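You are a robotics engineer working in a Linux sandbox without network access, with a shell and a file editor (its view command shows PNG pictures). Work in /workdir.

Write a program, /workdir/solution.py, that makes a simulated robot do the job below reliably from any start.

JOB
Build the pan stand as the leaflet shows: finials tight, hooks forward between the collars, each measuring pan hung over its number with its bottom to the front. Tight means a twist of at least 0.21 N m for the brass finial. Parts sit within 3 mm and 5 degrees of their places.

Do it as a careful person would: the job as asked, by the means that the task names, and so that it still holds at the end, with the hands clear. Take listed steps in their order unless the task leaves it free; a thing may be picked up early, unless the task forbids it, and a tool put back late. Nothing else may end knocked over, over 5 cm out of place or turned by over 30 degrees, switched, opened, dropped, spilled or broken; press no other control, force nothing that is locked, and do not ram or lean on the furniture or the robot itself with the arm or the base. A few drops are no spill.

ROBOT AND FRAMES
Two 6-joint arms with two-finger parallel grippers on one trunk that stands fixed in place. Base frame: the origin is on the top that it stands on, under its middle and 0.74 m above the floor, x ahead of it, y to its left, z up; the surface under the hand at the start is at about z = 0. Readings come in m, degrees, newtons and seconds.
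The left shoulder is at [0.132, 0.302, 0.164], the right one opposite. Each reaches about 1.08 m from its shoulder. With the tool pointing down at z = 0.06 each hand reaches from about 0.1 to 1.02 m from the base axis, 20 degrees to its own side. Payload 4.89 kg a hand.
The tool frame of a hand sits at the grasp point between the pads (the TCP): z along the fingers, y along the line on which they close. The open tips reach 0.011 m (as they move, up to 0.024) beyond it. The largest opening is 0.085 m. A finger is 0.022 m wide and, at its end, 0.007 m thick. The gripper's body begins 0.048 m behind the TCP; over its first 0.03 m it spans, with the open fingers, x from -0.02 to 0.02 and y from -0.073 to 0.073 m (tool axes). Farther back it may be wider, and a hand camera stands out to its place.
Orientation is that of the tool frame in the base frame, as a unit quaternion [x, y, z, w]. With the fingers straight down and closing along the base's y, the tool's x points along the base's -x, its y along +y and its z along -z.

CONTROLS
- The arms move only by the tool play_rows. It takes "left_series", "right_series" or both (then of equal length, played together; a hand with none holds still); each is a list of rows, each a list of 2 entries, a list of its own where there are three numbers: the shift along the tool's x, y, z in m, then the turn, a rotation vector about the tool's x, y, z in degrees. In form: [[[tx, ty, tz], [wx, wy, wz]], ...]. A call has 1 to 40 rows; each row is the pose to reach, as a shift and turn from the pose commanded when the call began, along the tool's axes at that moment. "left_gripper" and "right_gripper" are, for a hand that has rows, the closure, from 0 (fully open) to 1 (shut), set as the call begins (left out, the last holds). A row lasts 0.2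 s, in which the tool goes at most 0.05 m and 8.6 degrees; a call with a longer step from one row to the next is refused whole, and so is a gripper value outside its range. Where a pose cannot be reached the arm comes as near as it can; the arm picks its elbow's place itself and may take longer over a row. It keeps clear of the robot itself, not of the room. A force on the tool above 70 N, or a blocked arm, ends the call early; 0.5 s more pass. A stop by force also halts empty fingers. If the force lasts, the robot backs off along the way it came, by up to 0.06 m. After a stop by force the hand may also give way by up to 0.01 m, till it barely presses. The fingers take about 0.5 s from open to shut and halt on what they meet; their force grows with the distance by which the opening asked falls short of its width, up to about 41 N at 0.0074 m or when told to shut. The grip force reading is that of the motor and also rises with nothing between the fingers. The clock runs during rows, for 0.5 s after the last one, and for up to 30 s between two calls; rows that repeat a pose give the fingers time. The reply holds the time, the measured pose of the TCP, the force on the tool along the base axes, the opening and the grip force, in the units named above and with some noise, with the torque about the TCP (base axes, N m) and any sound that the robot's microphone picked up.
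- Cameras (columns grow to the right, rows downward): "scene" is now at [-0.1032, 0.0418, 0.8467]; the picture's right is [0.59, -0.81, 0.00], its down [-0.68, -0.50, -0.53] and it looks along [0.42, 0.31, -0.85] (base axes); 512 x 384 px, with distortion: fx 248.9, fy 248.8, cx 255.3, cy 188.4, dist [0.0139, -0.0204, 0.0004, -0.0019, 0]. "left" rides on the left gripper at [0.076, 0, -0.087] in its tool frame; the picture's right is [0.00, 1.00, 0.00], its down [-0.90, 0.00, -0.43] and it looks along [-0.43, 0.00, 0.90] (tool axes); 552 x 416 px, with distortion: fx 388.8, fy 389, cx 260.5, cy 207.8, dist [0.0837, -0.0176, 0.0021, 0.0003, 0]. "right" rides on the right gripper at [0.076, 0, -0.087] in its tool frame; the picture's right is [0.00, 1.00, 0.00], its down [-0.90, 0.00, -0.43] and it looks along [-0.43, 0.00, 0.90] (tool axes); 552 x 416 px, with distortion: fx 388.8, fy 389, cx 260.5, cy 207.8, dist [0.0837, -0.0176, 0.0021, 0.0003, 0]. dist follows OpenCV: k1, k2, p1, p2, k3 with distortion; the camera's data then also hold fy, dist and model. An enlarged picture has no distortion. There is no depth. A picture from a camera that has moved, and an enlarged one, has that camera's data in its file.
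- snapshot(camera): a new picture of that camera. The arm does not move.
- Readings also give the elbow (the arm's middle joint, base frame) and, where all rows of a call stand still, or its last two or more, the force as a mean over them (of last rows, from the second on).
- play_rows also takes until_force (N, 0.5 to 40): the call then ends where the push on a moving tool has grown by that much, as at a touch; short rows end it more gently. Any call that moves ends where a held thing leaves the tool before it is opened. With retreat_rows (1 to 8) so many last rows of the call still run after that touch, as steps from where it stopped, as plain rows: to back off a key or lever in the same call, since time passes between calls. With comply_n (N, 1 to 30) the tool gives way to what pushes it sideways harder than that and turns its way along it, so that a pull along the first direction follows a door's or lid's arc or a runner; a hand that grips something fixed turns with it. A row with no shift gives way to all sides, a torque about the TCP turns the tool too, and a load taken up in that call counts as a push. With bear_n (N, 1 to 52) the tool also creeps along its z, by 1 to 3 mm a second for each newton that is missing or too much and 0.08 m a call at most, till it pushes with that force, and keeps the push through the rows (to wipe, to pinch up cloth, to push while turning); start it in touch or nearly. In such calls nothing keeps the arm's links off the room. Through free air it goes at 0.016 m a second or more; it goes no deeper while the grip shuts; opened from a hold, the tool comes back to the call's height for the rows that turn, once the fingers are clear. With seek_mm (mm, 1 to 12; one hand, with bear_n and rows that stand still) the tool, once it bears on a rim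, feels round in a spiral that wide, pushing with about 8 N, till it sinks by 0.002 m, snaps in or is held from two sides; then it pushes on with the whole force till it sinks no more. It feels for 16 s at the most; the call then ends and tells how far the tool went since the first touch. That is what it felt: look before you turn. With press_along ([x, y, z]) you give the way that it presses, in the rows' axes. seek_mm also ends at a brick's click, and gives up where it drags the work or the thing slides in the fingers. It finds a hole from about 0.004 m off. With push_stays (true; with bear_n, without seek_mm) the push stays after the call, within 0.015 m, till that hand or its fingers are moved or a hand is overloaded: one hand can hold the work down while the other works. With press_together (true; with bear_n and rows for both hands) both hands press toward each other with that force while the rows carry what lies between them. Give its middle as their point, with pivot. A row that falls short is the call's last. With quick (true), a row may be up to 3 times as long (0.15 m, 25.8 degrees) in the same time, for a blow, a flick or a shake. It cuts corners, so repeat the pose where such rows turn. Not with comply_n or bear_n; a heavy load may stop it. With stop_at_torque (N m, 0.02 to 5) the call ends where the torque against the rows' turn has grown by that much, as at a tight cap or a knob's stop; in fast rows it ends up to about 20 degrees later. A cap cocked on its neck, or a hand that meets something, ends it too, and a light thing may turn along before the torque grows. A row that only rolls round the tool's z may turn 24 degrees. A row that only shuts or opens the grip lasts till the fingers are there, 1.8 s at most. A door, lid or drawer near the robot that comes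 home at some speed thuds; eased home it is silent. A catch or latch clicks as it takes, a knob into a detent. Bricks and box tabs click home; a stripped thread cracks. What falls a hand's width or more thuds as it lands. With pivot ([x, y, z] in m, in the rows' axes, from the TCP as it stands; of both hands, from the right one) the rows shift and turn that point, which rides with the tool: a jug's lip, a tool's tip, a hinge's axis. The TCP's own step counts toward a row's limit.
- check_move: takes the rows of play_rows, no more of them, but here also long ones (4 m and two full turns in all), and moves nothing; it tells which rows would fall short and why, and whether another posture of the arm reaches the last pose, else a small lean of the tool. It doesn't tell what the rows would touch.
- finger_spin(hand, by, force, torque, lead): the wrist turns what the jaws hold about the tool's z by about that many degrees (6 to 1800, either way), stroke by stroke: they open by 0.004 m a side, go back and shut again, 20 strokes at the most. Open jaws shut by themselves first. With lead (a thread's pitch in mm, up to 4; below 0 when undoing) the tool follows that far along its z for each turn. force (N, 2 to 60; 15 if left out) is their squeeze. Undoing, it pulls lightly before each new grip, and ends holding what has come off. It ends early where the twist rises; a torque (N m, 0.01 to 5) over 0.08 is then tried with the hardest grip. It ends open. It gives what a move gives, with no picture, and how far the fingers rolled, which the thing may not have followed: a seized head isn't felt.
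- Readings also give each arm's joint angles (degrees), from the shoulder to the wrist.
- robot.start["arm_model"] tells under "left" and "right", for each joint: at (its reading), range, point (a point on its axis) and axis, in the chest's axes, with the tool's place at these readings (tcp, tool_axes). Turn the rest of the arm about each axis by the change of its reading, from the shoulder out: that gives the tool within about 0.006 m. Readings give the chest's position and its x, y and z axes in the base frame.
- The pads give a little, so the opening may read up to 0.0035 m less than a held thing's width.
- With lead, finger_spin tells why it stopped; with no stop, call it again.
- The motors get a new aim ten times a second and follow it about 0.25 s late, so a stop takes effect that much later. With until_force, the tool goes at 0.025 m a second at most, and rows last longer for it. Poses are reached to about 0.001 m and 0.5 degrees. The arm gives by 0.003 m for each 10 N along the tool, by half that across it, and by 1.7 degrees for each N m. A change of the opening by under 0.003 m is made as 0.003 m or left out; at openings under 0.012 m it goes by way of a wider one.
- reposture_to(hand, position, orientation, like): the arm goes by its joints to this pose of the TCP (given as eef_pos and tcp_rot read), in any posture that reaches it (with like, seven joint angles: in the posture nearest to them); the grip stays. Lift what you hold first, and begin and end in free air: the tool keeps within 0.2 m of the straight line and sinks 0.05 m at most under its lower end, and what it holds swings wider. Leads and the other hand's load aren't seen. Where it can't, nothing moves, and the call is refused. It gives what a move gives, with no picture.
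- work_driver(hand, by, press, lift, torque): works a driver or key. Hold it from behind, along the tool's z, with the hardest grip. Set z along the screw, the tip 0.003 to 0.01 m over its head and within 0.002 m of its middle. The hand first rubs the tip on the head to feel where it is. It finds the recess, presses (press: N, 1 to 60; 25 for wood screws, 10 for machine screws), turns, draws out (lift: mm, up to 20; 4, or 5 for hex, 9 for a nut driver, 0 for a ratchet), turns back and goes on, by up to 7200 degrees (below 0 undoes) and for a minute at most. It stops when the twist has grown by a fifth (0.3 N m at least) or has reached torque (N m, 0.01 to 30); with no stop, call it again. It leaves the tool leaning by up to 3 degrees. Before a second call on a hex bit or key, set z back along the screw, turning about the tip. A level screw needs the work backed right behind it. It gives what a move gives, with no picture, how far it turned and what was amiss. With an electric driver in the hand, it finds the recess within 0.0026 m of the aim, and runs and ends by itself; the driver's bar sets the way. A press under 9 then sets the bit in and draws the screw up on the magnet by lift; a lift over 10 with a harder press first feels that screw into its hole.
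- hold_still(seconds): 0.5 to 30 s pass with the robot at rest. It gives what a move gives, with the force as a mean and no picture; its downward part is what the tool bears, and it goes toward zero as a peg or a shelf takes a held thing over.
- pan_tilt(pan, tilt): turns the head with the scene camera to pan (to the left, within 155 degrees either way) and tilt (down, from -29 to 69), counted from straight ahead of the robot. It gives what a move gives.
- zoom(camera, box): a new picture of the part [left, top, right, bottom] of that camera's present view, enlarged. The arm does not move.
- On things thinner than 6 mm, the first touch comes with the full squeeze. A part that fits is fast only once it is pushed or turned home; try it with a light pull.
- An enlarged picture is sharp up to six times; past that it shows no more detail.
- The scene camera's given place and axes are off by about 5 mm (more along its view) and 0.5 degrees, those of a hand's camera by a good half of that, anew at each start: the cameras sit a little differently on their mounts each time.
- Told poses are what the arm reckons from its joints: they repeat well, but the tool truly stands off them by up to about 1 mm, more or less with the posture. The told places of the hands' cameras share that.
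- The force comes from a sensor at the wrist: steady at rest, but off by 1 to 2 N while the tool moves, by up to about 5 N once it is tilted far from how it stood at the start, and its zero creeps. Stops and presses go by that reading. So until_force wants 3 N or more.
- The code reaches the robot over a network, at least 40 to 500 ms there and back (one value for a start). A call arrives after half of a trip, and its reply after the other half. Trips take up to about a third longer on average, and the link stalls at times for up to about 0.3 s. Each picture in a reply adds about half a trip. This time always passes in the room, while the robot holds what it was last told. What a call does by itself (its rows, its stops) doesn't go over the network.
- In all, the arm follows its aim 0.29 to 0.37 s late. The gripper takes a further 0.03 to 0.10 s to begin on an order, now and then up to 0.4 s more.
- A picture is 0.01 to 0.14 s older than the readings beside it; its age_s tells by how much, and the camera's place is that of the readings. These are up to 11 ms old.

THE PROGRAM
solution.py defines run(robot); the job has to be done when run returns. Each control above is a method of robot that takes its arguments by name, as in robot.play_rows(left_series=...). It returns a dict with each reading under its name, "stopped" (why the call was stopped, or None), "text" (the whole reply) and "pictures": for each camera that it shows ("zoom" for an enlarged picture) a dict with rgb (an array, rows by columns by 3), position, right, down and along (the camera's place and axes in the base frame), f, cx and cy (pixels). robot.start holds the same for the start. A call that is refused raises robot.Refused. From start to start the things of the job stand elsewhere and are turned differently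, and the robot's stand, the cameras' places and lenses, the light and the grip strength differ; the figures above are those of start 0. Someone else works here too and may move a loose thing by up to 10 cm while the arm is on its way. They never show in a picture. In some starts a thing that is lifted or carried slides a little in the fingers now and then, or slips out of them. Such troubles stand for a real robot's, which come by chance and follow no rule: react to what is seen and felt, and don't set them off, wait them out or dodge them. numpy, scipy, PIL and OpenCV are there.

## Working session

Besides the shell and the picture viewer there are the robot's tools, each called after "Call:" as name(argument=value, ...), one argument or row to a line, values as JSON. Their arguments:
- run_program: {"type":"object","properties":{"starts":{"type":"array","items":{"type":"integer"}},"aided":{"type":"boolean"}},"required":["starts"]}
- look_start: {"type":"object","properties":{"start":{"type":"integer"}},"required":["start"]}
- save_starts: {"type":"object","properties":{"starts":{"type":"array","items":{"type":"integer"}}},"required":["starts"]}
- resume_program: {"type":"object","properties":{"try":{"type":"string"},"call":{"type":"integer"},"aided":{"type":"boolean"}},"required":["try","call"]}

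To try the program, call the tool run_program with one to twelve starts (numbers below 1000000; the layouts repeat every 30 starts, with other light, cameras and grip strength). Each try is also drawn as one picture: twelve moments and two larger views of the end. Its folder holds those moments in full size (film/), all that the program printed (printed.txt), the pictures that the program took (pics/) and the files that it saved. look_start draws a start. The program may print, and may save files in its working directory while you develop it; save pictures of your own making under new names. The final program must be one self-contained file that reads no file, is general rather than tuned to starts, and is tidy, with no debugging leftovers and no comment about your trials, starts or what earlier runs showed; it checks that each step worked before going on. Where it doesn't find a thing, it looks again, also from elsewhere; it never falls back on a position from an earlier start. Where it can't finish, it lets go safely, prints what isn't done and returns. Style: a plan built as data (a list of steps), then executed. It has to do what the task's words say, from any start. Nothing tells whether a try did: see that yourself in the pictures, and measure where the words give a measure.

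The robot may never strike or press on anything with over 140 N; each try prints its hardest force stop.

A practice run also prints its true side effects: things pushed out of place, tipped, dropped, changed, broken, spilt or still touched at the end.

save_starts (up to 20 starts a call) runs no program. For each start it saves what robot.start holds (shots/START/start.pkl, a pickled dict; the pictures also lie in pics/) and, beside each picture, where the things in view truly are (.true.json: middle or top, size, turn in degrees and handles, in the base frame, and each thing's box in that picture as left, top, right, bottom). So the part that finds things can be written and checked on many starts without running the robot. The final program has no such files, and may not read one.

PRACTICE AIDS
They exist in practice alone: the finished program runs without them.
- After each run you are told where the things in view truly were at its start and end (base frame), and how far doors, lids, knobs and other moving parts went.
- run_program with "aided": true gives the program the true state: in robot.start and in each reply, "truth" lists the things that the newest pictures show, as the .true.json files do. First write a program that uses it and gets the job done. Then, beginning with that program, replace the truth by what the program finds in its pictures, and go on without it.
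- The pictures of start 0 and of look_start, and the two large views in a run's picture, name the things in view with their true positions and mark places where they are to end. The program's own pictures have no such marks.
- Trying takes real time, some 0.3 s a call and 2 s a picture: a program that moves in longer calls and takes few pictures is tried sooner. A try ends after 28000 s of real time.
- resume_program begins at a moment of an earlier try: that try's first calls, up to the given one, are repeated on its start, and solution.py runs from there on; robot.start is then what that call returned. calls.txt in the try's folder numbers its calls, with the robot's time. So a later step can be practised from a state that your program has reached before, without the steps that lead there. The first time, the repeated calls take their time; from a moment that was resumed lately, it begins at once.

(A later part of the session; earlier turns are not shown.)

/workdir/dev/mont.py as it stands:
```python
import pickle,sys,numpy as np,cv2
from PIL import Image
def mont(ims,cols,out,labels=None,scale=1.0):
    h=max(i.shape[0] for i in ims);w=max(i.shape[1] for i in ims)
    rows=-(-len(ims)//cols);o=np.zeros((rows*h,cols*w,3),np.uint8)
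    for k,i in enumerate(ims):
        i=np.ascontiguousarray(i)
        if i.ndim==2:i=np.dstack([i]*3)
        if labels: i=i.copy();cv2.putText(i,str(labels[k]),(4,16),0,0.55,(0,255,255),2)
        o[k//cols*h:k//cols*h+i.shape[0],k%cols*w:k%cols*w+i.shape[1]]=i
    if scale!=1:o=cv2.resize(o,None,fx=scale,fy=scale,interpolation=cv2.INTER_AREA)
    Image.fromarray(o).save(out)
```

```bash
cd /workdir; cat src/70_handling*
```

```text
# ---------------------------------------------------------------- taking and carrying

HOVER = 0.06


def backed(tool, by):
    return tool @ Pose(-by * Z)


def leaning(part, place, grip, most):
    """A part's pose at a place, leant by up to some degrees so that the tool that holds it stands more upright."""
    z = (place @ grip.inv()).R[:, 2]
    pose = place.turned(unit(np.cross(z, -Z) + 1e-9), min(most, angle(z, -Z)), place @ part.middle)
    return pose.shifted(((place @ part.skin)[:, 2].min() - (pose @ part.skin)[:, 2].min()) * Z)


class Handler(Finder):
    """Takes parts up, carries them and lets them go."""

    def choose(self, part, grips, goals=(), but=(), pose=None):
        """Of some grips (the tool's pose in a part's frame, the opening), the first with ample room
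        to take the part where it is (or at a pose) and to bring it to its goals."""
        rooms, pose = [], pose or part.pose
        for grip, opening in grips:
            tool = pose @ grip
            room = min(self.room(tool, opening, [part]), self.room(backed(tool, HOVER), opening), 0.016)
            if room > 0:
                room = min([room] + [self.room(goal @ grip, opening, [part, *but]) for goal in goals])
            if room == 0.016 and self.hand.route(backed(tool, HOVER), opening):
                return grip, opening
            rooms.append(room * (room < 0.016))
        for k in np.argsort(-np.array(rooms), kind='stable')[:6]:
            grip, opening = grips[k]
            if rooms[k] > 0.008 and self.hand.route(backed(pose @ grip, HOVER), opening):
                return grip, opening
        return None

    def close_in(self, tool, near=0.0012):
        """Moves the open fingers the last stretch to a pose. If they meet something, no pose near it is tried again."""
        hand = self.hand
        hand.line(backed(tool, 0.025), 0.05, until_force=8)
        hand.line(tool, 0.03, until_force=6)
        if hand.pose.gap(tool)[0] < 0.003:
            return True
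        self.blocked.append((tool, near))
        hand.line(backed(tool, HOVER))
        return False

    def reach(self, part, grips, goals=(), but=(), slack=None):
        """Brings the open fingers round a part, looking on the way whether it is still there."""
        hand = self.hand
        for _ in range(7):
            if part.pose is None:
                self.locate(part)
            choice = self.choose(part, grips(), goals, but)
            if choice is None:
                self.rearrange(part, lambda pose: self.choose(part, grips(), goals, but, pose))
                continue
            grip, opening = choice
            hand.go(backed(part.pose @ grip, HOVER), opening=opening)
            part.origin, part.likely, views = part.pose, [part.pose, *goals[:1]], [self.look()]
            if not self.refit(part, views, slack):
                if part.lies:
                    part.lose()
                    raise Trouble('the %s is not where it was' % part.name)
                self.search(part)
            elif part.pose.gap(part.origin)[0] < 0.008:
                hand.line(backed(part.pose @ grip, 0.03))
                views.append(self.look())
                if not (self.refit(part, views[1:], slack) and self.refit(part, views, slack)):
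                    hand.line(backed(hand.aim, HOVER))
                elif self.close_in(part.pose @ grip):
                    return choice
        raise Trouble('the fingers did not get round the %s' % part.name)

    def take(self, part, grips, width, goals=(), but=(), lift=0.05, slack=None):
        """Takes a part and lifts it; afterwards self.grip is its pose in the hand."""
        hand = self.hand
        if self.held is part:
            return
        for _ in range(3):
            grip, opening = self.reach(part, grips, goals, but, slack)
            if -0.0035 < hand.grip(0) - width < 0.002:
                self.hold(part, grip.inv())
                part.origin = part.pose
                hand.line(hand.aim.shifted(lift * Z), 0.04)
                return
            hand.grip(opening)
            hand.line(backed(hand.aim, HOVER))
        raise Trouble('the %s would not be gripped' % part.name)

    def pinches(self, part):
        """Ways to pinch a part as it lies. Each has a cost, the pose of the finger tips, that pose once the pads
        have turned the part square to them, and the width."""
        skews = [turn(axis, degrees) for axis, degrees in ((X, 0), (Z, 24), (Z, -24), (X, 22), (X, -22))]
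        for skew, ends, side, tilt in itertools.product(skews, part.pinches, (1, -1), range(-55, 67, 11)):
            a, b = part.pose @ ends
            y, width = side * unit(b - a), np.linalg.norm(b - a)
            z = unit(y * y[2] - Z + 1e-9)
            square = Pose((a + b) / 2, np.array([np.cross(y, z), y, z]).T @ turn(Y, tilt))
            approach = square @ Pose(R=skew)
            if abs(approach.R[2, 1]) < 0.62 and self.room(backed(approach, 0.05), width + 0.012, [part]) > 0.008:
                yield 25 * (skew is not skews[0]) + 0.3 * abs(tilt) + 30 * abs(y[2]), approach, square, width

    def clear_opening(self, part, tool, width):
        """An opening with which the fingers get round a part at a tool pose, or None."""
        def gap(opening):
            bulk = np.vstack([finger_balls(opening), self.hand.kin.palm])
            return min((solid.distance(tool @ bulk[:, :3]) - bulk[:, 3]).min() for solid in part.solids())

        if gap(width) < -0.003 or self.room(tool, width, [part]) < 0.008:
            return None
        for opening in (min(width + more, FULL_OPENING) for more in (0.016, 0.009, 0.006)):
            if gap(opening) > 0.001 and all(self.room(backed(tool, by), opening, [part]) > 0.009 for by in (0, 0.015, HOVER)):
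                return opening
        return None

    def places(self, part):
        """Where a part may be set down: for each way to lie, the most useful first, some poses and the lean it allows."""
        board, obstacles = self.parts['hook board'].pose, self.obstacles([part])
        points = [board @ [0.09, y, 0] for y in (-0.04, 0.03)]
        points += [[self.wall + x, board.p[1] - y, 0] for y in (0.19, 0.24) for x in (0.69, 0.62)]
        if part.rivals:
            points = [self.parts['pan board'].pose @ [x, y, 0] for x in (0.06, 0) for y in (0, -0.05, 0.05)] + points

        def spread(R):
            for yaw, point in itertools.product((0, -30, 30, -60, 60, -90, 90, 180), points):
                pose = flat(point, yaw) @ Pose(R=R) @ Pose(-part.middle)
                skin = pose @ part.skin
                floor = self.floor(np.vstack([skin + 0.012 * way for way in (X, -X, Y, -Y)]))
                pose = pose.shifted((floor.max() - skin[:, 2].min()) * Z)
                gap = min(solid.distance(skin * [1, 1, 0] + 0.03 * Z).min() for solid in obstacles)
                far, degrees = pose.gap(part.pose)
                if np.ptp(floor) == 0 and skin[:, 0].max() < self.wall + 0.79 and gap > 0.015 and (far > 0.02 or degrees > 40):
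                    yield pose

        if part is self.rail:
            roll = Pose(R=turn(Y, -90 * (part.pose.R[2, 0] > 0.7)))
            yield [self.parts['rail board'].pose @ flat([0, 0, 0.025], yaw) @ roll for yaw in (0, 180)], 0
            return
        if part.shape is HOOK:
            bar = [board @ flat([0, y, 0.075], yaw) for yaw in (0, 180) for y in (-0.024, -0.072, 0.024, 0.072)]
            yield [pose for pose in bar if all(other.pose.gap(pose)[0] > 0.022 for other in self.loose(part))], 0
        for R, lean in part.lies + [(part.pose.R, 25)]:
            yield list(spread(R)), lean

    def plan_move(self, part, ready):
        """A pinch, its opening, the way up, the pose to let go at and, if the part is then ready, its pose then."""
        hand, pinches, ready = self.hand, list(self.pinches(part)), functools.lru_cache(None)(ready)

        @functools.lru_cache(None)
        def opening_at(approach, width, aside, depth):
            return self.clear_opening(part, approach @ Pose([aside, 0, depth - finger_tip(width)]), width)

        def holds(place, lean):
            """The pinches with room to take the part and, as far as the floor goes, to set it down."""
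            def strain(pinch):
                tilt = angle(place.R @ part.pose.R.T @ pinch[2].R[:, 2], -Z) - lean
                return pinch[0] + 0.3 * max(tilt, 0) + max(tilt - 50, 0)

            for _, approach, square, width in sorted(pinches, key=strain):
                bulk = np.vstack([finger_balls(width), hand.kin.palm + [0, 0, 0, 0.01]])
                for depth, aside in itertools.product((0.008, 0.005, 0.0025, 0), (0, 0.003, -0.003)):
                    tip = Pose([aside, 0, depth - finger_tip(width)])
                    grip = (square @ tip).inv() @ part.pose
                    there = leaning(part, place, grip, lean) @ grip.inv()
                    if ((there @ bulk[:, :3])[:, 2] - bulk[:, 3]).min() > self.floor(place.p) - 0.002 \
                            and opening_at(approach, width, aside, depth):
                        yield approach @ tip, grip, width, opening_at(approach, width, aside, depth)
                        break

        def carries(tool, grip, width, opening, pose):
            """The pose to lift the part to, if there is a way to the pinch and from it to a pose."""
            load, lying = np.vstack([solid.bulk() for solid in part.solids(grip)]), part.pose
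            if not hand.route(backed(tool, HOVER), opening):
                return None
            part.pose = None
            lifts = (tool.shifted(0.035 * Z), backed(tool, 0.04).shifted(0.012 * Z), tool.shifted([0.04, 0, 0.012]))
            lift = next((lift for lift in lifts if self.room(lift, width) > 0.009
                         and hand.route(pose.shifted(0.035 * Z) @ grip.inv(), width, lift, load)), None)
            part.pose = lying
            return lift

        for rank, (places, most) in enumerate(self.places(part)):
            for lean in sorted({0, most / 2, most}) if places else ():
                for tool, grip, width, opening in itertools.islice(holds(places[0], lean), 8):
                    for place in places:
                        pose = leaning(part, place, grip, lean)
                        goal = pose.shifted(0.003 * Z) @ grip.inv()
                        if all(self.room(over, opening, [part]) > 0.01 for over in (goal, goal.shifted(0.035 * Z), backed(goal, 0.04))) \
                                and (rank or ready(place)):
                            lift = carries(tool, grip, width, opening, pose)
                            if lift:
                                return tool, grip, width, opening, lift, pose, None if rank else place
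                            break
        return None

    def gone(self, part):
        """Whether a part that ought to be in plain view is not there."""
        view = self.look()
        view.screens += self.obstacles([part])
        pose = fit([view], part.shape, part.pose, (1.5, 1.5, 1, 2, 2, 2), frame=Pose(part.pose @ part.middle))
        return len(agreement(view, part.shape, pose)) > 40 and support([view], part.shape, pose) < 0.2

    def move(self, part, tool, grip, width, opening, lift, pose, place):
        """Carries out a planned move, and returns the pose to look for the part at unless it is known."""
        hand = self.hand
        print('   move', hand.name, part.name, part.pose, 'tool', tool, 'to', pose, 'tool', pose @ grip.inv(), width, place)
        hand.go(backed(tool, HOVER), opening=opening)
        part.origin, part.likely = part.pose, [part.pose, pose]
        if hand.name == 'left' and self.gone(part):
            self.blocked.append((tool, 0.0012))
            return part.pose
        if not self.close_in(tool, 0.006):
            return part.pose
        if hand.grip(0) < 0.5 * width:
            self.blocked.append((tool, 0.006))
            self.let_go(opening)
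            return part.pose
        self.hold(part, grip)
        hand.line(tool.shifted(0.008 * Z), 0.04)
        hand.line(lift, 0.04)
        hand.go(pose.shifted(0.035 * Z) @ grip.inv(), 0.12)
        self.set_down(pose)
        self.let_go(opening)
        part.pose = place or pose
        return None if place else pose

    def fetch(self, part):
        """Lets the other hand bring a part into the open."""
        self.change_hands()
        try:
            plan = self.plan_move(part, lambda pose: False)
            if plan is None:
                raise Trouble('there is no room to take the %s' % part.name)
            return self.move(part, *plan)
        finally:
            if self.hand.load is not None:
                self.put_back()
            self.change_hands()

    def rearrange(self, part, ready):
        """Picks a part up any way and sets it down in the open, turned as far as one move can toward how it is needed."""
        plan = self.plan_move(part, ready)
        hint = self.move(part, *plan) if plan else self.fetch(part)
        if hint is not None:
            self.locate(part, hint)

    def drag(self, part, grips, width, goal):
        """Slides a part over the table toward a pose and looks where it has got to."""
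        hand = self.hand
        _, opening = self.reach(part, lambda: grips)
        if abs(hand.grip(0) - width) < 0.004:
            self.held, self.grip = part, hand.aim.inv() @ part.pose
            self.put(goal(), 0.04)
        self.let_go(opening)
        part.pose = part.pose.levelled()
        view = self.look_at(part.pose.p, 0.38)
        if not (view and self.refit(part, [view])):
            self.search(part)

    def hold(self, part, grip):
        self.held, self.grip, self.blocked = part, grip, []
        part.rest(None, part.pose)
        self.hand.load = np.vstack([solid.bulk() for solid in part.solids(grip)])

    def forget(self):
        """Notes that the held part has fallen."""
        self.held.lose()
        self.held = self.grip = self.hand.load = None
        self.hand.grip(FULL_OPENING)

    def bring(self, pose):
        """Carries the held part to a pose over the stand, staying low over the table for as long as it can."""
        hand, tool = self.hand, pose @ self.grip.inv()
        fronts = (0.1, 0.115, 0.13, 0.15) if tool.gap(hand.aim)[0] > 0.12 and self.held.shape is not POST else ()
        for x, y, R in itertools.product(fronts, (0, 0.06 * np.sign(hand.aim.p[1] - tool.p[1])), (hand.aim.R, tool.R)):
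            low = Pose([self.foot.pose.p[0] + x, tool.p[1] + y, hand.aim.p[2]], R)
            legs = self.room(low, hand.opening) > ROOM and hand.route(low)
            if legs and max(stop.p[2] for stop in hand.kin.poses([leg[1] for leg in legs])) < low.p[2] + 0.07 \
                    and hand.route(tool, start=low):
                hand.go(low, 0.12)
                break
        hand.go(tool, 0.12)

    def put(self, pose, speed=0.03, **options):
        """Moves the held part straight to a pose."""
        return self.hand.line(pose @ self.grip.inv(), speed, **options)

    def lower(self, pose, force=8):
        """Lowers the held part till it bears on something, and returns how far above a pose that is."""
        self.put(pose.shifted(-(0.003 + 0.0003 * force) * Z), 0.02, until_force=force)
        return (self.hand.pose @ self.grip).p[2] - pose.p[2]

    def set_down(self, pose):
        """Lowers the held part to a pose, by a way on which the long leg of a hook finds the front of a bar."""
        forward = turn(Z, pose.yaw) @ X
        for aside in (0, 0.0015, -0.0015, 0.003, -0.003):
            for x, z in ((0.0015, 0.03), (0.0015, 0.0185), (0, 0.0175)):
                self.put(pose.shifted((aside + x) * forward + z * Z), 0.02, until_force=6)
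            short = self.lower(pose.shifted(aside * forward), 8)
            print('   short', short, self.hand.force)
            if short < 0.008 or self.held.shape is not HOOK or pose.p[2] < 0.07:
                return
            self.hand.line(self.hand.aim.shifted((0.03 - short) * Z), 0.03)
        raise Trouble('the %s does not go over the bar' % self.held.name)

    def put_back(self):
        """Sets the held part down where it was taken from or, with no way there, right under the hand."""
        hand, part = self.hand, self.held
        over = part.origin.shifted(0.04 * Z) @ self.grip.inv()
        if hand.route(over):
            hand.go(over, 0.12)
        here = hand.pose @ self.grip
        self.lower(here.shifted((part.origin.p[2] - here.p[2]) * Z), 5)
        self.let_go(min(hand.opening + 0.014, FULL_OPENING))
        if part.pose.gap(part.origin)[0] > 0.005:
            part.lose()

    def let_go(self, opening, back=HOVER):
        hand = self.hand
        if self.held:
            self.held.pose = hand.pose @ self.grip
        self.held = self.grip = hand.load = None
        hand.grip(opening)
        ways = [backed(hand.aim, share * back) for share in (1, 0.85, 0.7, 0.55)]
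        hand.line(next((way for way in ways if self.room(way, opening) > ROOM), ways[-1]), 0.06)

    def inspect(self, stops, slack=None, detail=None, sags=(0.004, 0.009)):
        """Carries the held part to two poses and returns pictures of what lies beyond it.

        With slack (mm across and along the line of sight, degrees of spin and of swing) it also measures how the
        part sits between the pads; its edges are those that stay put from one pose to the other."""
        hand, part, seen = self.hand, self.held, []
        for move, stop in zip((self.bring, self.put), stops):
            move(stop)
            seen.append([self.look()] + ([] if detail is None else [self.look(hand.pose @ self.grip @ detail)]))
        if slack:
            views, (across, depth, spin, swing) = seen[1], slack
            for view, twin in zip(views, seen[0]):
                view.twin = twin
            sight = hand.pose @ Pose(0.018 * Z, turn(Y, -36))
            poses = [fit(views, part.shape, (hand.pose @ self.grip).shifted(-sag * Z), (across, 0.4, depth, spin, swing, spin),
                         frame=sight) for sag in (0, *sags)]
            pose = max(poses, key=lambda pose: part.score(views, pose) + 0.1 * (pose is poses[0]))
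            if part.score(views, pose) < 0.36:
                raise Trouble('the %s is not in the fingers as it should be' % part.name)
            self.hold(part, hand.pose.inv() @ pose)
        views = seen[0] + seen[1]
        for view in views:
            view.twin, view.screens = None, view.screens + part.solids(view.tool @ self.grip)
        return views
```

```bash
cd /workdir; cat src/80_job*
```

```text
# ---------------------------------------------------------------- the steps

SWAY = (4, 3, 0, 0, 0, 0.7)
TIGHT = 0.3
PITCH = 1.25
PECKS = sorted((0.0012 * np.array([i + j / 2, 0.866 * j, 0]) for i in range(-3, 4) for j in range(-3, 4) if abs(i + j) < 4),
               key=lambda offset: round(np.hypot(offset[0], 1.05 * offset[1]), 5))


def grips_from(points, yaws, tilts, openings):
    return [(Pose(point, down(yaw, tilt)), opening)
            for tilt in tilts for yaw in yaws for point in points for opening in openings]


def apart(first, here, second, there):
    """The gap, seen from above, between the main bodies of two parts at two poses; below 0 they overlap."""
    bodies = [(part.solids()[0].half[:2], pose.levelled()) for part, pose in ((first, here), (second, there))]
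    gaps = []
    for (size, pose), (other_size, other) in (bodies, bodies[::-1]):
        seen = pose.inv() @ other
        gaps += list(np.abs(seen.p[:2]) - np.abs(seen.R[:2, :2]) @ other_size - size)
    return max(gaps)


class Builder(Handler):

    def stand(self, foot):
        """The finished stand's posts and rail, on a foot."""
        solids = [block([-10, y - 10, 0], [10, y + 10, 245]) for y in SOCKETS] + [block([-10, -172, 222], [12, 172, 238])]
        return [solid.placed(foot) for solid in solids]

    def choose_site(self):
        """Where the foot has to stand for the arm to get at all of the stand. If need be, the rail's board gives way."""
        kin, here = self.hand.kin, self.foot.pose
        boards = [self.parts[name] for name in ('rail board', 'hook board', 'pan board')]
        tools = [Pose([0, y, z], down(0)) for y in (-0.16, -0.1, 0, 0.1, 0.16) for z in (0.26, 0.3)]
        sweep = [kin.solve(Pose(kin.points[0] + turn(Z, a) @ [0.45, 0, 0.13], down(a))) for a in range(-40, 70, 6)]

        def arm_room(foot):
            q = [kin.solve(foot @ tool) for tool in tools]
            if any(angles is None for angles in q):
                return -1
            return min(kin.clearance(q, self.fixtures).min(), kin.clearance(sweep, self.stand(foot)).min(), 0.025)

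        def merit(foot):
            shift = max(np.linalg.norm((foot @ [0, y, 0] - here @ [0, y, 0]) * [1, 5, 0]) for y in (-0.16, 0.16))
            gaps = np.minimum([apart(self.foot, foot, board, board.pose) for board in boards], 0.008)
            return arm_room(foot) + gaps @ [regard, 2, 2] - 0.03 * shift

        self.site = here
        for regard in (2, 0.15):
            for scale in (2, 2, 1, 1, 0.5, 0.5):
                steps = itertools.product((0, 0.015, -0.015), (0, 0.006, -0.006), (0, 2, -2))
                self.site = max((flat(self.site.p + scale * np.array([x, y, 0]), self.site.yaw + scale * yaw)
                                 for x, y, yaw in steps), key=merit)
            if arm_room(self.site) > 0.016:
                break

    def clear_site(self):
        """Moves the rail's board a little and lays the rail on it, if they are where the foot has to go."""
        board, rail = self.parts['rail board'], self.rail
        if rail.pose is None:
            self.lay_rail()
        if apart(self.foot, self.site, board, board.pose) < 0.004:
            steps = sorted(itertools.product(np.arange(0, 0.036, 0.005), range(-21, 22, 3)), key=lambda s: np.hypot(s[0] / 0.05, s[1] / 30))
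            goal = max((flat(board.pose.p + x * X, board.pose.yaw + yaw) for x, yaw in steps),
                       key=lambda goal: min(apart(self.foot, self.site, board, goal), 0.01))
            if np.abs((board.pose.inv() @ rail.pose @ [[0, -0.07, 0], [0, 0.07, 0]])[:, 0]).max() > 0.02:
                self.study_rail()
                self.lay_rail()
            rail.rest(board, board.pose.inv() @ rail.pose)
            grips = grips_from([[0, y, 0.0205] for y in (0, -0.03, 0.03)], (90, -90), [0], [FULL_OPENING])
            self.drag(board, grips, 0.066, lambda: goal)
            rail.rest(None, rail.pose)
            self.search(rail)
        if apart(self.foot, self.site, rail, rail.pose) < 0.012:
            self.study_rail()
            self.lay_rail()

    def lay_rail(self):
        """Lays the rail on its board."""
        rail, board = self.rail, self.parts['rail board']
        self.look_round()
        for _ in range(4):
            if rail.pose is None:
                self.locate(rail)
            if np.abs((board.pose.inv() @ rail.pose @ [[0, -0.07, 0], [0, 0.07, 0]])[:, 0]).max() < 0.004:
                return
            self.rearrange(rail, lambda pose: True)
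        raise Trouble('the rail is not on its board')

    def slide_foot(self, free):
        """Draws the foot to its site by those of its sockets that are empty."""
        foot = self.foot

        def goal():
            socket, other, there = foot.pose @ [0, y, 0], foot.pose @ [0, -y, 0], self.site @ [0, y, 0]
            swing = np.degrees(np.arctan2(np.cross(socket - other, there - other)[2], (socket - other) @ (there - other)))
            return foot.pose.turned(Z, swing, socket).shifted((there - socket) * [1, 1, 0])

        for _ in range(5):
            off = {y: np.linalg.norm((self.site @ [0, y, 0] - foot.pose @ [0, y, 0]) * [1, 0.5, 0]) for y in free}
            for y in sorted(free, key=lambda y: -off[y]):
                grips = grips_from([[0.002, y, 0.054]], [0], (30, 36, 24, 42), [0.05])
                if off[y] > 0.006 and self.choose(foot, grips):
                    break
            else:
                return
            self.drag(foot, grips, 0.028, goal)

    def insert(self, seat, rim, force):
        """Lowers the held part into a seat. Where it stands on the rim, it is lifted and tried a little aside."""
        for offset in PECKS[:7]:
            self.put(seat.shifted(offset + (rim + 0.004) * Z), until_force=force)
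            if self.lower(seat.shifted(offset), force) < 0.004:
                return
            self.put(seat.shifted(offset + (rim + 0.004) * Z))
        self.put(seat.shifted((rim + 0.03) * Z))
        raise Trouble('the %s does not go into its place' % self.held.name)

    def set_post(self, name, y):
        """Stands a post in the socket at y along the foot."""
        post, foot = self.parts[name], self.foot
        seat = Pose([0, y, FLOOR])
        grips = grips_from([[0, 0, 0.187]], [0], (25, 31, 19, 37), [0.04])
        grips += [(Pose([0, 0, 0.118], down(0, tilt)) @ Pose([0, 0, -back]), 0.034) for back in (0.022, 0.025) for tilt in (60, 52, 68)]
        self.take(post, lambda: grips, 0.016, [foot.pose @ seat, foot.pose @ seat.shifted(0.075 * Z)], lift=0.075)
        over = foot.pose @ seat.shifted(0.07 * Z)
        views = self.inspect([over @ Pose([0.012, -0.2 * y, 0.004]), over], (3, 3, 0.3, 3),
                             [[-0.045, -0.045, -0.03], [0.045, 0.045, 0]], (0.008, 0.016, 0.024, 0.032, 0.04))
        foot.pose = fit(views, FOOT_MARKS, foot.pose, [2, 2, 0, 0, 0, 0.5])
        self.insert(foot.pose @ seat, 0.026, 15)
        self.let_go(0.04)
        self.confirm(post, foot, seat)

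    def confirm(self, part, base, seat, slack=None, point=(0, 0, 0)):
        """Makes sure that a part, or a point of it, has stayed where it was let go."""
        for lean in (None, 30, 50):
            part.rest(base, seat)
            view = self.look() if lean is None else self.look_from(
                camera_over(part.pose.p + part.top * Z, 0.2, lean, side) for side in (0, -45, 45))
            if view and self.refit(part, [view], slack, point) and np.linalg.norm(part.local @ point - seat @ point) < 0.006:
                return
        part.lose()
        raise Trouble('the %s has not stayed in its place' % part.name)

    def study_rail(self):
        """Finds out how the rail is rolled; afterwards its z runs along the holes."""
        rail = self.rail
        yaw = wrap(rail.pose.yaw, 180)
        views = []
        for leans in ((0, 8, 16), (32, 40, -30)):
            view = self.look_from(camera_over(rail.pose.p, 0.33, lean, yaw, yaw) for lean in leans)
            if view:
                ends = [rail.pose @ [[-0.04, y - 0.05, 0], [0.04, y + 0.05, 0]] for y in (-0.14, 0.14)]
                views += [view] + [self.look(end) for end in ends]
        pose = fit(views, BAR, flat(rail.pose.p, yaw), (6, 6, 6, 2, 18, 2), spreads=(1, 0.5, 0.2, 0, 0))
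        rolls = [pose, pose.nudged([0, 0, 0, 0, -90, 0])]
        holes = [support(views, HOLES, pose) for pose in rolls]
        print('   rail', round(support(views, BAR, pose), 2), pose, holes)
        if support(views, BAR, pose) < rail.enough or max(holes) < 1.5 * min(holes):
            rail.origin = rail.pose
            rail.lose()
            raise Trouble('the holes of the rail are not to be made out')
        rail.pose = rolls[int(np.argmax(holes))]

    def rail_grips(self):
        side = Pose(R=turn(Y, 90 * (self.rail.pose.R[2, 0] > 0.7)))
        grips = grips_from([[0, 0, 0.0178], [0, 0, 0.02]], (90, -90), (15, 25, 0, -15, 35), (0.032, 0.025))
        return [(side @ grip, opening) for grip, opening in grips]

    def find_stud(self, post):
        """Measures how a post leans and returns the tip of its stud."""
        top = post.pose @ [0, 0, 0.21]
        view = self.look_from(Pose(top + [x, 0, 0.06], down(0, tilt)) for x, tilt in ((0.025, 25), (0.04, 30), (0.06, 35)))
        post.rest(self.foot, Pose([0, np.copysign(0.16, post.local.p[1]), FLOOR]))
        if view:
            views = [view, self.look(top + [[-0.02, -0.02, 0], [0.02, 0.02, 0]])]
            view.screens = views[1].screens = view.screens + (self.rail.solids() if self.rail.base else [])
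            if self.refit(post, views, (0.2, 0.2, 0, 1, 1, 1)):
                return post.pose @ [0, 0, 0.222]
        raise Trouble('the %s is not in its socket' % post.name)

    def set_rail(self):
        """Lowers the rail onto the studs. If an end comes down on a tip, the rail tips over to the other end, whose
        post has play enough to follow while the first end is tried a little aside."""
        hand, rail, foot = self.hand, self.rail, self.foot
        posts = [self.parts['post 1'], self.parts['post 2']]
        seat = foot.pose @ Pose([0, 0, FLOOR + 0.207])
        over = seat.shifted(0.045 * Z)
        if self.held is not rail:
            for post in posts:
                self.find_stud(post)
            if rail.pose is None:
                self.lay_rail()
            self.study_rail()
        self.take(rail, self.rail_grips, 0.014, [seat, over], slack=(8, 8, 1, 0.15, 0.15, 0.4))
        self.inspect([over @ Pose([0.015, 0.01, 0.005]), over], (3, 1.5, 0.3, 1.5))
        a, b = (post.pose @ [0, 0, 0.222] for post in posts)
        level = flat([*(a + b)[:2] / 2, seat.p[2]], np.degrees(np.arctan2(a[0] - b[0], b[1] - a[1])))
        pose, axis, height = level, level.R[:, 0], 0.026
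        for offset in PECKS:
            self.put(pose.shifted(offset + height * Z))
            idle = hand.torque
            stopped = pose is level and self.put(pose.shifted(offset + 0.014 * Z), 0.015, until_force=7)
            tipping = (hand.torque - idle) @ axis
            short = 0.022 if stopped else self.lower(pose.shifted(offset), 8)
            print('   peck', offset * 1000, round(tipping, 2), round(short * 1000, 1), hand.force)
            if short < 0.005:
                break
            if short < 0.016 and pose is level:
                pose = level.turned(axis, 3.5 * np.sign(tipping))
                self.put(pose.shifted(offset + (short + 0.001) * Z))
            height = short + 0.005
            self.put(pose.shifted(offset + height * Z))
        else:
            self.put(pose.shifted(0.045 * Z))
            raise Trouble('the rail does not go onto the studs')
        if offset.any():
            self.put(level.shifted(0.003 * Z), 0.01)
            self.lower(level, 8)
        self.let_go(0.03)
        self.confirm(rail, foot, foot.pose.inv() @ seat, SWAY)

    def start_finial(self, finial, post, grips):
        """Sets a finial on the tip of a stud."""
        if self.held is not finial:
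            self.find_stud(post)
        tip = flat(post.pose @ [0, 0, 0.222])
        over = tip.shifted(0.014 * Z)
        self.take(finial, lambda: grips, 0.028, [tip.shifted(-0.008 * Z), tip.shifted(0.03 * Z)])
        self.inspect([over @ Pose([0.025, 0.012, 0.005]), over], (3, 1.5, 0.3, 0.5), [[-0.025, -0.025, 0], [0.025, 0.025, 0.02]])
        self.put(tip.shifted(0.004 * Z), until_force=5)
        short = self.lower(tip.shifted(-0.002 * Z), 5)
        print('   short', short, self.hand.force)
        if abs(short) > 0.004:
            self.put(over)
            raise Trouble('the %s does not meet its stud' % finial.name)

    def spin(self, by):
        """Turns what is between the fingers along the thread and tells whether it has become tight."""
        hand = self.hand
        reply = hand.read(self.robot.finger_spin(hand='left', by=by, force=15, torque=TIGHT, lead=float(np.copysign(PITCH, by))))
        hand.aim = hand.pose
        return 'twist' in (reply['stopped'] or '')

    def set_finial(self, name, post):
        """Screws a finial down on a stud."""
        hand, finial, post = self.hand, self.parts[name], self.parts[post]
        grips = grips_from([[0, 0, 0.0262]], (0, 45, -45, 90, -90), [0], [0.05])
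        seat = Pose([0, 0, 0.214])
        if finial.base is post:
            self.reach(finial, lambda: grips, slack=(2, 2, 1, 0, 0, 0))
        else:
            self.start_finial(finial, post, grips)
        home = self.foot.pose @ (post.local.p + seat.p + grips[0][0].p)
        for _ in range(6):
            tight = self.spin(1200)
            print('   spun', hand.pose.p - home, hand.force)
            if tight or hand.pose.p[2] < home[2] - 0.005:
                break
            hand.line(Pose([*home[:2], hand.aim.p[2]], hand.aim.R), 0.02)
        if tight and hand.pose.p[2] > home[2] + 0.003:
            self.spin(-1800)
            tight = False
        self.let_go(0.045, 0.04)
        self.confirm(finial, post, seat, (2, 2, 3, 0, 0, 0))
        if not tight:
            raise Trouble('the %s is not tight' % name)

    def set_hook(self, y):
        """Lowers a hook between two collars. It is held by the fingers' corners, which fit between them too."""
        rail, seat = self.rail, Pose([0, y, 0.0092])
        grips = [(Pose(R=down(yaw, tilt)) @ Pose([0.0022, 0, -0.0165]), 0.032) for tilt in (35, 28) for yaw in (90, -90)]
        goals = [rail.pose @ seat, rail.pose @ seat.shifted(0.04 * Z)]
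        spare = sorted((hook for hook in self.hooks[::-1] if hook.base is not rail), key=lambda hook: hook.pose is not None)
        hook = self.held or next((hook for hook in spare if hook.pose is None or self.choose(hook, grips, goals, [rail])), spare[0])
        self.take(hook, lambda: grips, 0.019, goals, [rail], lift=0.04)
        over = rail.pose @ seat.shifted([0.002, 0, 0.034])
        views = self.inspect([over @ Pose([0.018, 0.01, 0.004]), over], None, [[-0.025, -0.02, 0], [0.04, 0.02, -0.05]])
        if not self.refit(rail, views, SWAY):
            raise Trouble('the rail is not to be seen under the hook')
        self.set_down(rail.pose @ seat)
        self.let_go(0.032)
        self.refit(rail, [self.look()], SWAY)
        self.confirm(hook, rail, seat, (1, 3, 2, 1, 2, 2))

    def find_pans(self):
        for name in PANS:
            if self.parts[name].pose is None:
                self.search(self.parts[name], self.parts['pan board'].pose.p, (0.26, 0.22))

    def hang_pan(self, name, y):
        hand, pan, rail = self.hand, self.parts[name], self.rail
        hook = next((hook for hook in self.hooks if hook.base is rail and abs(hook.local.p[1] - y) < 0.01), None)
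        if hook is None:
            raise Trouble('there is no hook for it')
        radius, depth = np.array(PANS[name]) / 1000
        ring = np.array([radius + HANDLE / 1000, 0, 0.0015 - depth])
        low, tip = WIRE[2:] / 1000
        way = unit(tip - low)

        def hung(point, lean):
            R = turn(Y, -lean) @ np.array([Z, -Y, X]).T
            return hook.pose @ Pose(point - R @ ring, R)

        if self.held is not pan:
            view = self.look_from(camera_over(hook.pose @ low, 0.17, lean, rail.pose.yaw, rail.pose.yaw) for lean in (45, 55, 35))
            views = view and [view, self.look(hook.pose @ [[0, -0.04, 0.01], [0.04, 0.04, -0.055]])]
            if not (view and self.refit(rail, views, SWAY) and self.refit(hook, views, (0.3, 2, 0.3, 1, 2, 2))):
                raise Trouble('the %s is not to be seen on the rail' % hook.name)
            print('   seen', hook.local)
        grips = [(Pose([0, 0, 0.015 - depth], down(yaw, tilt)) @ Pose((0.007 - finger_tip(2 * radius)) * Z), 2 * radius + 0.018)
                 for tilt in (12, 0, 24, -12) for yaw in (150, -150, 130, -130, 170, -170, 110, -110)]
        self.take(pan, lambda: grips, 2 * radius,
                  [hung(tip + 0.02 * way, 12), hung(low, -8)], [hook])
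        print('   width', hand.opening)
        before = hung(tip + 0.015 * way, 12)
        self.inspect([before.shifted([0.025, 0.012, 0.012]), before], (3, 2, 1.5, 3),
                     ring + [[-0.03, -0.03, 0], [0.03, 0.03, 0]])
        threading = [hung(tip + 0.005 * way, 12), hung(tip - 0.008 * way, 12), hung(low + 0.001 * way, 5), hung(low, -8)]
        seat = hung(low - 0.004 * Z, -8)
        passed = list(itertools.takewhile(lambda pose: not self.put(pose, 0.02, until_force=5), threading))
        short = self.lower(seat, 4) if len(passed) > 2 else 1
        print('   short', short, hand.force)
        if abs(short) > 0.0035:
            for pose in passed[::-1] + [before]:
                self.put(pose, 0.02)
            raise Trouble('the ring of the %s does not go over the wire' % name)
        self.let_go(2 * radius + 0.014)
        self.confirm(pan, hook, hook.pose.inv() @ hung(low - [0.0035, 0, 0.0035], -370 * depth), (2, 2, 2, 3, 4, 4), ring)


def attempt(builder, name, step, *arguments):
    try:
        step(*arguments)
        return True
    except (Trouble, builder.robot.Refused) as trouble:
        print('%s: %s' % (name, trouble))
        if isinstance(trouble, Slipped):
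            builder.forget()
        return False


def execute(builder, plan):
    """Tries each step up to six times; after every second try, what is still held is put back."""
    undone = []
    for k, (name, needed, *action) in enumerate(plan):
        for count in range(6):
            if attempt(builder, name, *action):
                break
            if builder.held and count % 2:
                attempt(builder, 'putting back', builder.put_back)
        else:
            undone += [name for name, *_ in plan[k:None if needed else k + 1]]
            if needed:
                break
    print('Not done: ' + ', '.join(undone) if undone else 'The pan stand is built.')


def run(robot):
    builder = Builder(robot)
    look = ('looking round', False, builder.look_round)
    # Each step: its name, whether all that follow depend on it, the action and its arguments.
    plan = [('clearing the way', True, builder.park_right_arm),
            ('finding the wall', True, builder.find_wall),
            ('finding the parts', True, builder.survey),
            ('calibrating the camera', True, builder.calibrate),
            ('choosing a site', True, builder.choose_site),
            ('clearing the site', True, builder.clear_site),
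            ('foot', True, builder.slide_foot, (-0.16, 0.16)), look,
            ('post 1', True, builder.set_post, 'post 1', -0.16),
            ('foot', True, builder.slide_foot, (0.16,)), look,
            ('post 2', True, builder.set_post, 'post 2', 0.16), look,
            ('rail', True, builder.set_rail), look,
            ('finial 1', False, builder.set_finial, 'finial 1', 'post 1'),
            ('finial 2', False, builder.set_finial, 'finial 2', 'post 2'), look]
    plan += [('hook %d' % k, False, builder.set_hook, y / 1000) for k, y in enumerate(SEATS, 1)]
    plan += [('finding the pans', False, builder.find_pans), look]
    plan += [(name, False, builder.hang_pan, name, y / 1000) for name, y in zip(PANS, SEATS)]
    execute(builder, plan)
```

```bash
cd /workdir/dev; cat lib.py ed.py mk.py dropstat.py; ls; ls ../
```

```text
import sys,pickle,glob,time,os
sys.path.insert(0,'/workdir/dev')
from mont import mont
for f in sorted(glob.glob('/workdir/src/[0-9]*.py')): exec(compile(open(f).read(),f,'exec'))
np.set_printoptions(precision=3,suppress=True,linewidth=200)
def pic(r): return list(r['pictures'].values())[0]
def overlay(view,items,scale=1,crop=None):
    im=cv2.resize(view.rgb,None,fx=scale,fy=scale,interpolation=cv2.INTER_CUBIC).copy()
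    allp=[]
    for shape,pose in items:
        pts,px,n,_=view.edges(shape,pose)
        if not len(px): continue
        w=agreement(view,shape,pose)[:,1]**2
        allp.append(px)
        for p,ww in zip(px,w):
            q=np.round((p+0.5)*scale-0.5).astype(int)
            cv2.rectangle(im,tuple(q-(scale>1)*0),tuple(q+1),(0,255,255) if ww>0.15 else (255,0,255),-1)
    if crop and allp:
        c=(np.vstack(allp).min(0)+np.vstack(allp).max(0))/2*scale
        w,h=crop; x=int(np.clip(c[0]-w/2,0,max(im.shape[1]-w,0)));y=int(np.clip(c[1]-h/2,0,max(im.shape[0]-h,0)))
        im=im[y:y+h,x:x+w]
    return im
def matches(view, shape, pose, blur):
    rows, pixels, normals,_ = view.edges(shape, pose)
    if not len(rows):
        return rows, pixels, normals, np.zeros(0)
    offsets, clear = view.steps(pixels, normals, 2.5 * blur)
    weight = clear ** 2 * np.exp(-0.5 * (offsets / blur) ** 2)
    best = np.arange(len(rows)), weight.argmax(1)
    return rows, pixels + offsets[best][:, None] * normals, normals, weight[best]
def dimfit(groups,par,free,blurs=(5,3,2,1.5,1,1,1),prior=3.0):
    """groups: list of (views, maker(par)->(shape,pose)); par: dict; free: names. Fits by re-matching edges."""
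    par=dict(par);p0=dict(par)
    for blur in blurs:
        rows=[];res=[];W=[]
        for views,maker in groups:
            shape,pose=maker(par)
            for v in views:
                eye=pose.inv()@v.pose.p
                def allpts(shape,pose,like=None):
                    eye=pose.inv()@v.pose.p
                    r=[s.edges(eye,step) for s in shape if s.drawn]
                    return r
                pts,tgt,nrm,w=matches(v,shape,pose,blur);pts=pts[:,:3]
                if not len(pts): continue
                # attach each point to its solid, in normalised solid coordinates
                step=4*min(np.linalg.norm(s.pose.p-eye) for s in shape)/v.f[0]
                own=np.zeros(len(pts),int);bd=np.full(len(pts),9.)
                for k,s in enumerate(shape):
                    if not s.drawn: continue
                    e=s.edges(eye,step)[:,:3]
                    if not len(e): continue
                    d=np.linalg.norm(pts[:,None]-e[None],axis=2).min(1);own[d<bd]=k;bd=np.minimum(bd,d)
                loc=np.array([(shape[k].pose.inv()@p)/np.maximum(shape[k].half,1e-9) for k,p in zip(own,pts)])
                def miss(pp):
                    sh,po=maker(pp);P=np.zeros_like(pts)
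                    for k in set(own): P[own==k]=sh[k].pose@(loc[own==k]*sh[k].half)
                    return ((v.project(po@P)-tgt)*nrm).sum(1)
                m=miss(par);J=np.stack([(miss({**par,n:par[n]+0.01})-m)/0.01 for n in free],1)
                rows.append(J);res.append(m);W.append(w)
        J=np.vstack(rows);m=np.concatenate(res);w=np.concatenate(W);st=np.zeros(len(free))
        cur=np.array([par[n]-p0[n] for n in free])
        for _ in range(5):
            t=w/(1+((m+J@st)/(0.5*blur))**2)/(0.5*blur)**2*0.25
            Hm=(J.T*t)@J+np.eye(len(free))/prior**2
            st=-np.linalg.solve(Hm,(J.T*t)@m+cur/prior**2)
        for n,s in zip(free,st): par[n]+=s
    sd=np.sqrt(np.diag(np.linalg.inv(Hm)))
    return par,dict(zip(free,sd))
def show(par,sd): print('  '.join('%s=%.2f(%.2f)'%(n,par[n],sd[n]) for n in sd))
def load(path): return pickle.load(open('/workdir/runs/%s/log.pkl'%path,'rb'))
def truths(L,name):
    best=[]
    for r in L:
        t=[x for x in r.get('truth',[]) if x['name']==name]
        if len(t)>len(best): best=t
    return best
def toolof(r):
    h=r['hand'];return Pose(h['left_eef_pos'],Rotation.from_quat(h['left_tcp_rot']).as_matrix()),h['left_opening']
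def mkview(r,mount=CAMERA):
    T,o=toolof(r);v=View(pic(r),T@mount,finger_screens(T,o));v.tool=T;return v
def unplain(L): return [Solid(k,Pose(p,R),h,d) for k,p,R,h,d in L]
def logview(e):
    rgb=cv2.imdecode(e['rgb'],1);R=e['pose'][1]
    v=View(dict(rgb=rgb,position=e['pose'][0],right=R[:,0],down=R[:,1],along=R[:,2],f=e['f'][0],fy=e['f'][1],cx=e['centre'][0],cy=e['centre'][1],dist=e['dist']))
    v.pose=Pose(*e['pose']);v.tool=Pose(*e['tool']);v.screens=finger_screens(v.tool,e['opening']);return v
def rundir(s):
    return s if '_' in str(s) else sorted(os.path.basename(d) for d in glob.glob('/workdir/runs/*_start%s'%s))[-1]
PARKED={'right_eef_pos':[0.48,-0.45,0.33],'right_tcp_rot':[0,1,0,0],'right_joint angles':[-22.6,-12.6,0,103.6,91,90,-22.6],'right_opening':0.0853,'right_wrist_force':[0,0,0],'right_torque':[0,0,0]}
class Fake:
    Refused=RuntimeError
def restore(run,index):
    """A Builder with the knowledge that a run had at a step."""
    run=sorted(glob.glob('/workdir/runs/%s*'%run))[-1];S=pickle.load(open(run+'/states.pkl','rb'))[index]
    r=Fake();r.start={'left_torque':[0,0,0],**PARKED,**S['start'],**S['reply'],'pictures':{'left':S['lens']}};b=Builder(r)
    for k,v in S['poses'].items(): setattr(b,k,Pose(*v))
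    for k,v in S['other'].items(): setattr(b,k,v)
    for k,v in S['parts'].items(): b.parts[k].pose=v and Pose(*v)
    for k,v in S['bases'].items():
        if v: b.parts[k].rest(b.parts[v],b.parts[v].pose.inv()@b.parts[k].pose)
    b.fixtures=unplain(S['fixtures']);b.hand.aim=Pose(*S['aim']);b.idle=b.other.solids();return b
def blame(b,tool,opening,but=()):
    q=b.hand.kin.solve(tool)
    if q is None: return 'unreachable'
    out={'self':b.hand.kin.clearance(q,[])[0]}
    for k,s in enumerate(b.fixtures+b.idle): out['fix%d'%k]=b.hand.kin.clearance(q,[s])[0]
    f=finger_balls(opening)
    for n,p in b.parts.items():
        if p.pose is not None and p not in but:
            out[n]=b.hand.kin.clearance(q,p.solids())[0]
            out['f '+n]=0.008+4*min((s.distance(tool@f[:,:3])-f[:,3]).min() for s in p.solids())
    return ', '.join('%s %.0f'%(k,v*1000) for k,v in sorted(out.items(),key=lambda kv:kv[1])[:2] if v<0.03)
import os
def path(f): return '/workdir/'+f if '/' in f else '/workdir/src/%s.py'%f
def sub(f,a,b):
    f=path(f);s=open(f).read(); assert s.count(a)==1,(f,s.count(a),a); open(f,'w').write(s.replace(a,b,1))
def between(f,a,b,new):
    f=path(f);s=open(f).read();i=s.index(a);j=len(s) if b is None else s.index(b,i+1);open(f,'w').write(s[:i]+new+s[j:])
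import sys,glob,pickle,base64,zlib,ast,os
# usage: mk.py [from=RUN:INDEX] [until=N] [extra.py] [final]
o=dict(a.split('=') for a in sys.argv[1:] if '=' in a)
s=''.join(open(f).read() for f in sorted(glob.glob('/workdir/src/[0-9]*.py')))
if 'final' not in sys.argv:
    s+=''.join(open(a).read() for a in sys.argv[1:] if a.endswith('.py'))
    s+=open('/workdir/dev/debug.py').read()
if 'from' in o:
    run,k=o['from'].split(':');run=sorted(glob.glob('/workdir/runs/%s*'%run))[-1]
    st=pickle.load(open(run+'/states.pkl','rb'))[int(k)]
    s+='import base64,zlib\nRESUME=pickle.loads(zlib.decompress(base64.b64decode(%r)))\n'%base64.b64encode(zlib.compress(pickle.dumps(st)))
    print('resume',os.path.basename(run),'call',st['call'],st['name'])
if 'until' in o: s+='UNTIL=%s\n'%o['until']
ast.parse(s);open('/workdir/solution.py','w').write(s)

# dev only: lets parts fall on their way, to practise the recovery
import pickle
_play0=Hand.play;ARM=[None];DICE=[None];FALLEN=set();SHARE={'post':0.17,'rail':0.2,'fini':0.3,'hook':0.2,'ml p':0.3}
def play(self,poses,opening=None,**o):
    if ARM[0] is not None and self.load is not None and len(poses)>8 and not o:
        if ARM[0]<len(poses)-2:
            k=int(ARM[0])+1;ARM[0]=None;rest=(poses[k:]+[poses[-1]]*8)[:8]
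            _play0(self,poses[:k]);_play0(self,rest[:2],opening=min(self.opening+0.008,FULL_OPENING));_play0(self,rest[2:5],opening=0)
        else: ARM[0]=max(ARM[0]-len(poses),0)
    return _play0(self,poses,opening,**o)
Hand.play=play
_take0=Handler.take
def take(b,part,*a,**k):
    _take0(b,part,*a,**k);ARM[0]=None
    if DICE[0] is None: DICE[0]=np.random.default_rng(int(abs(b.hand.pose.p[0])*1e6))
    if STEP[0] not in FALLEN:
        FALLEN.add(STEP[0])
        if DICE[0].uniform()<next(v for k,v in SHARE.items() if k in part.name): ARM[0]=DICE[0].uniform(0,65)
Handler.take=take
base0.py
base1.py
cam.py
case.py
clear.py
debug.py
dropstat.py
dry.py
dryall.sh
e1.py
e2.py
e3.py
e4.py
e5.py
ed.py
explore1.py
fall.py
kin.py
layouts.py
lib.py
mk.py
mont.py
notes.sh
pairs.py
rec.sh
show.py
src_bak1
src_bak2
src_bak3
src_bak4
src_bak5
t.py
t2.py
t_fine.py
t_prec.py
t_survey.py
v1.py
v10.py
v11.py
v12.py
v13.py
v14.py
v2.py
v20.py
v3.py
v30.py
v31.py
v32.py
v33.py
v34.py
v35.py
v36.py
v4.py
v40.py
v41.py
v42.py
v43.py
v44.py
v45.py
v46.py
v5.py
v50.py
v51.py
v52.py
v6.py
v60.py
v61.py
v62.py
v63.py
v64.py
v65.py
v66.py
v7.py
v70.py
v71.py
v72.py
v8.py
v80.py
v81.py
v82.py
v83.py
v9.py
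dev
pics
runs
shots
solution.py
src
start0
```

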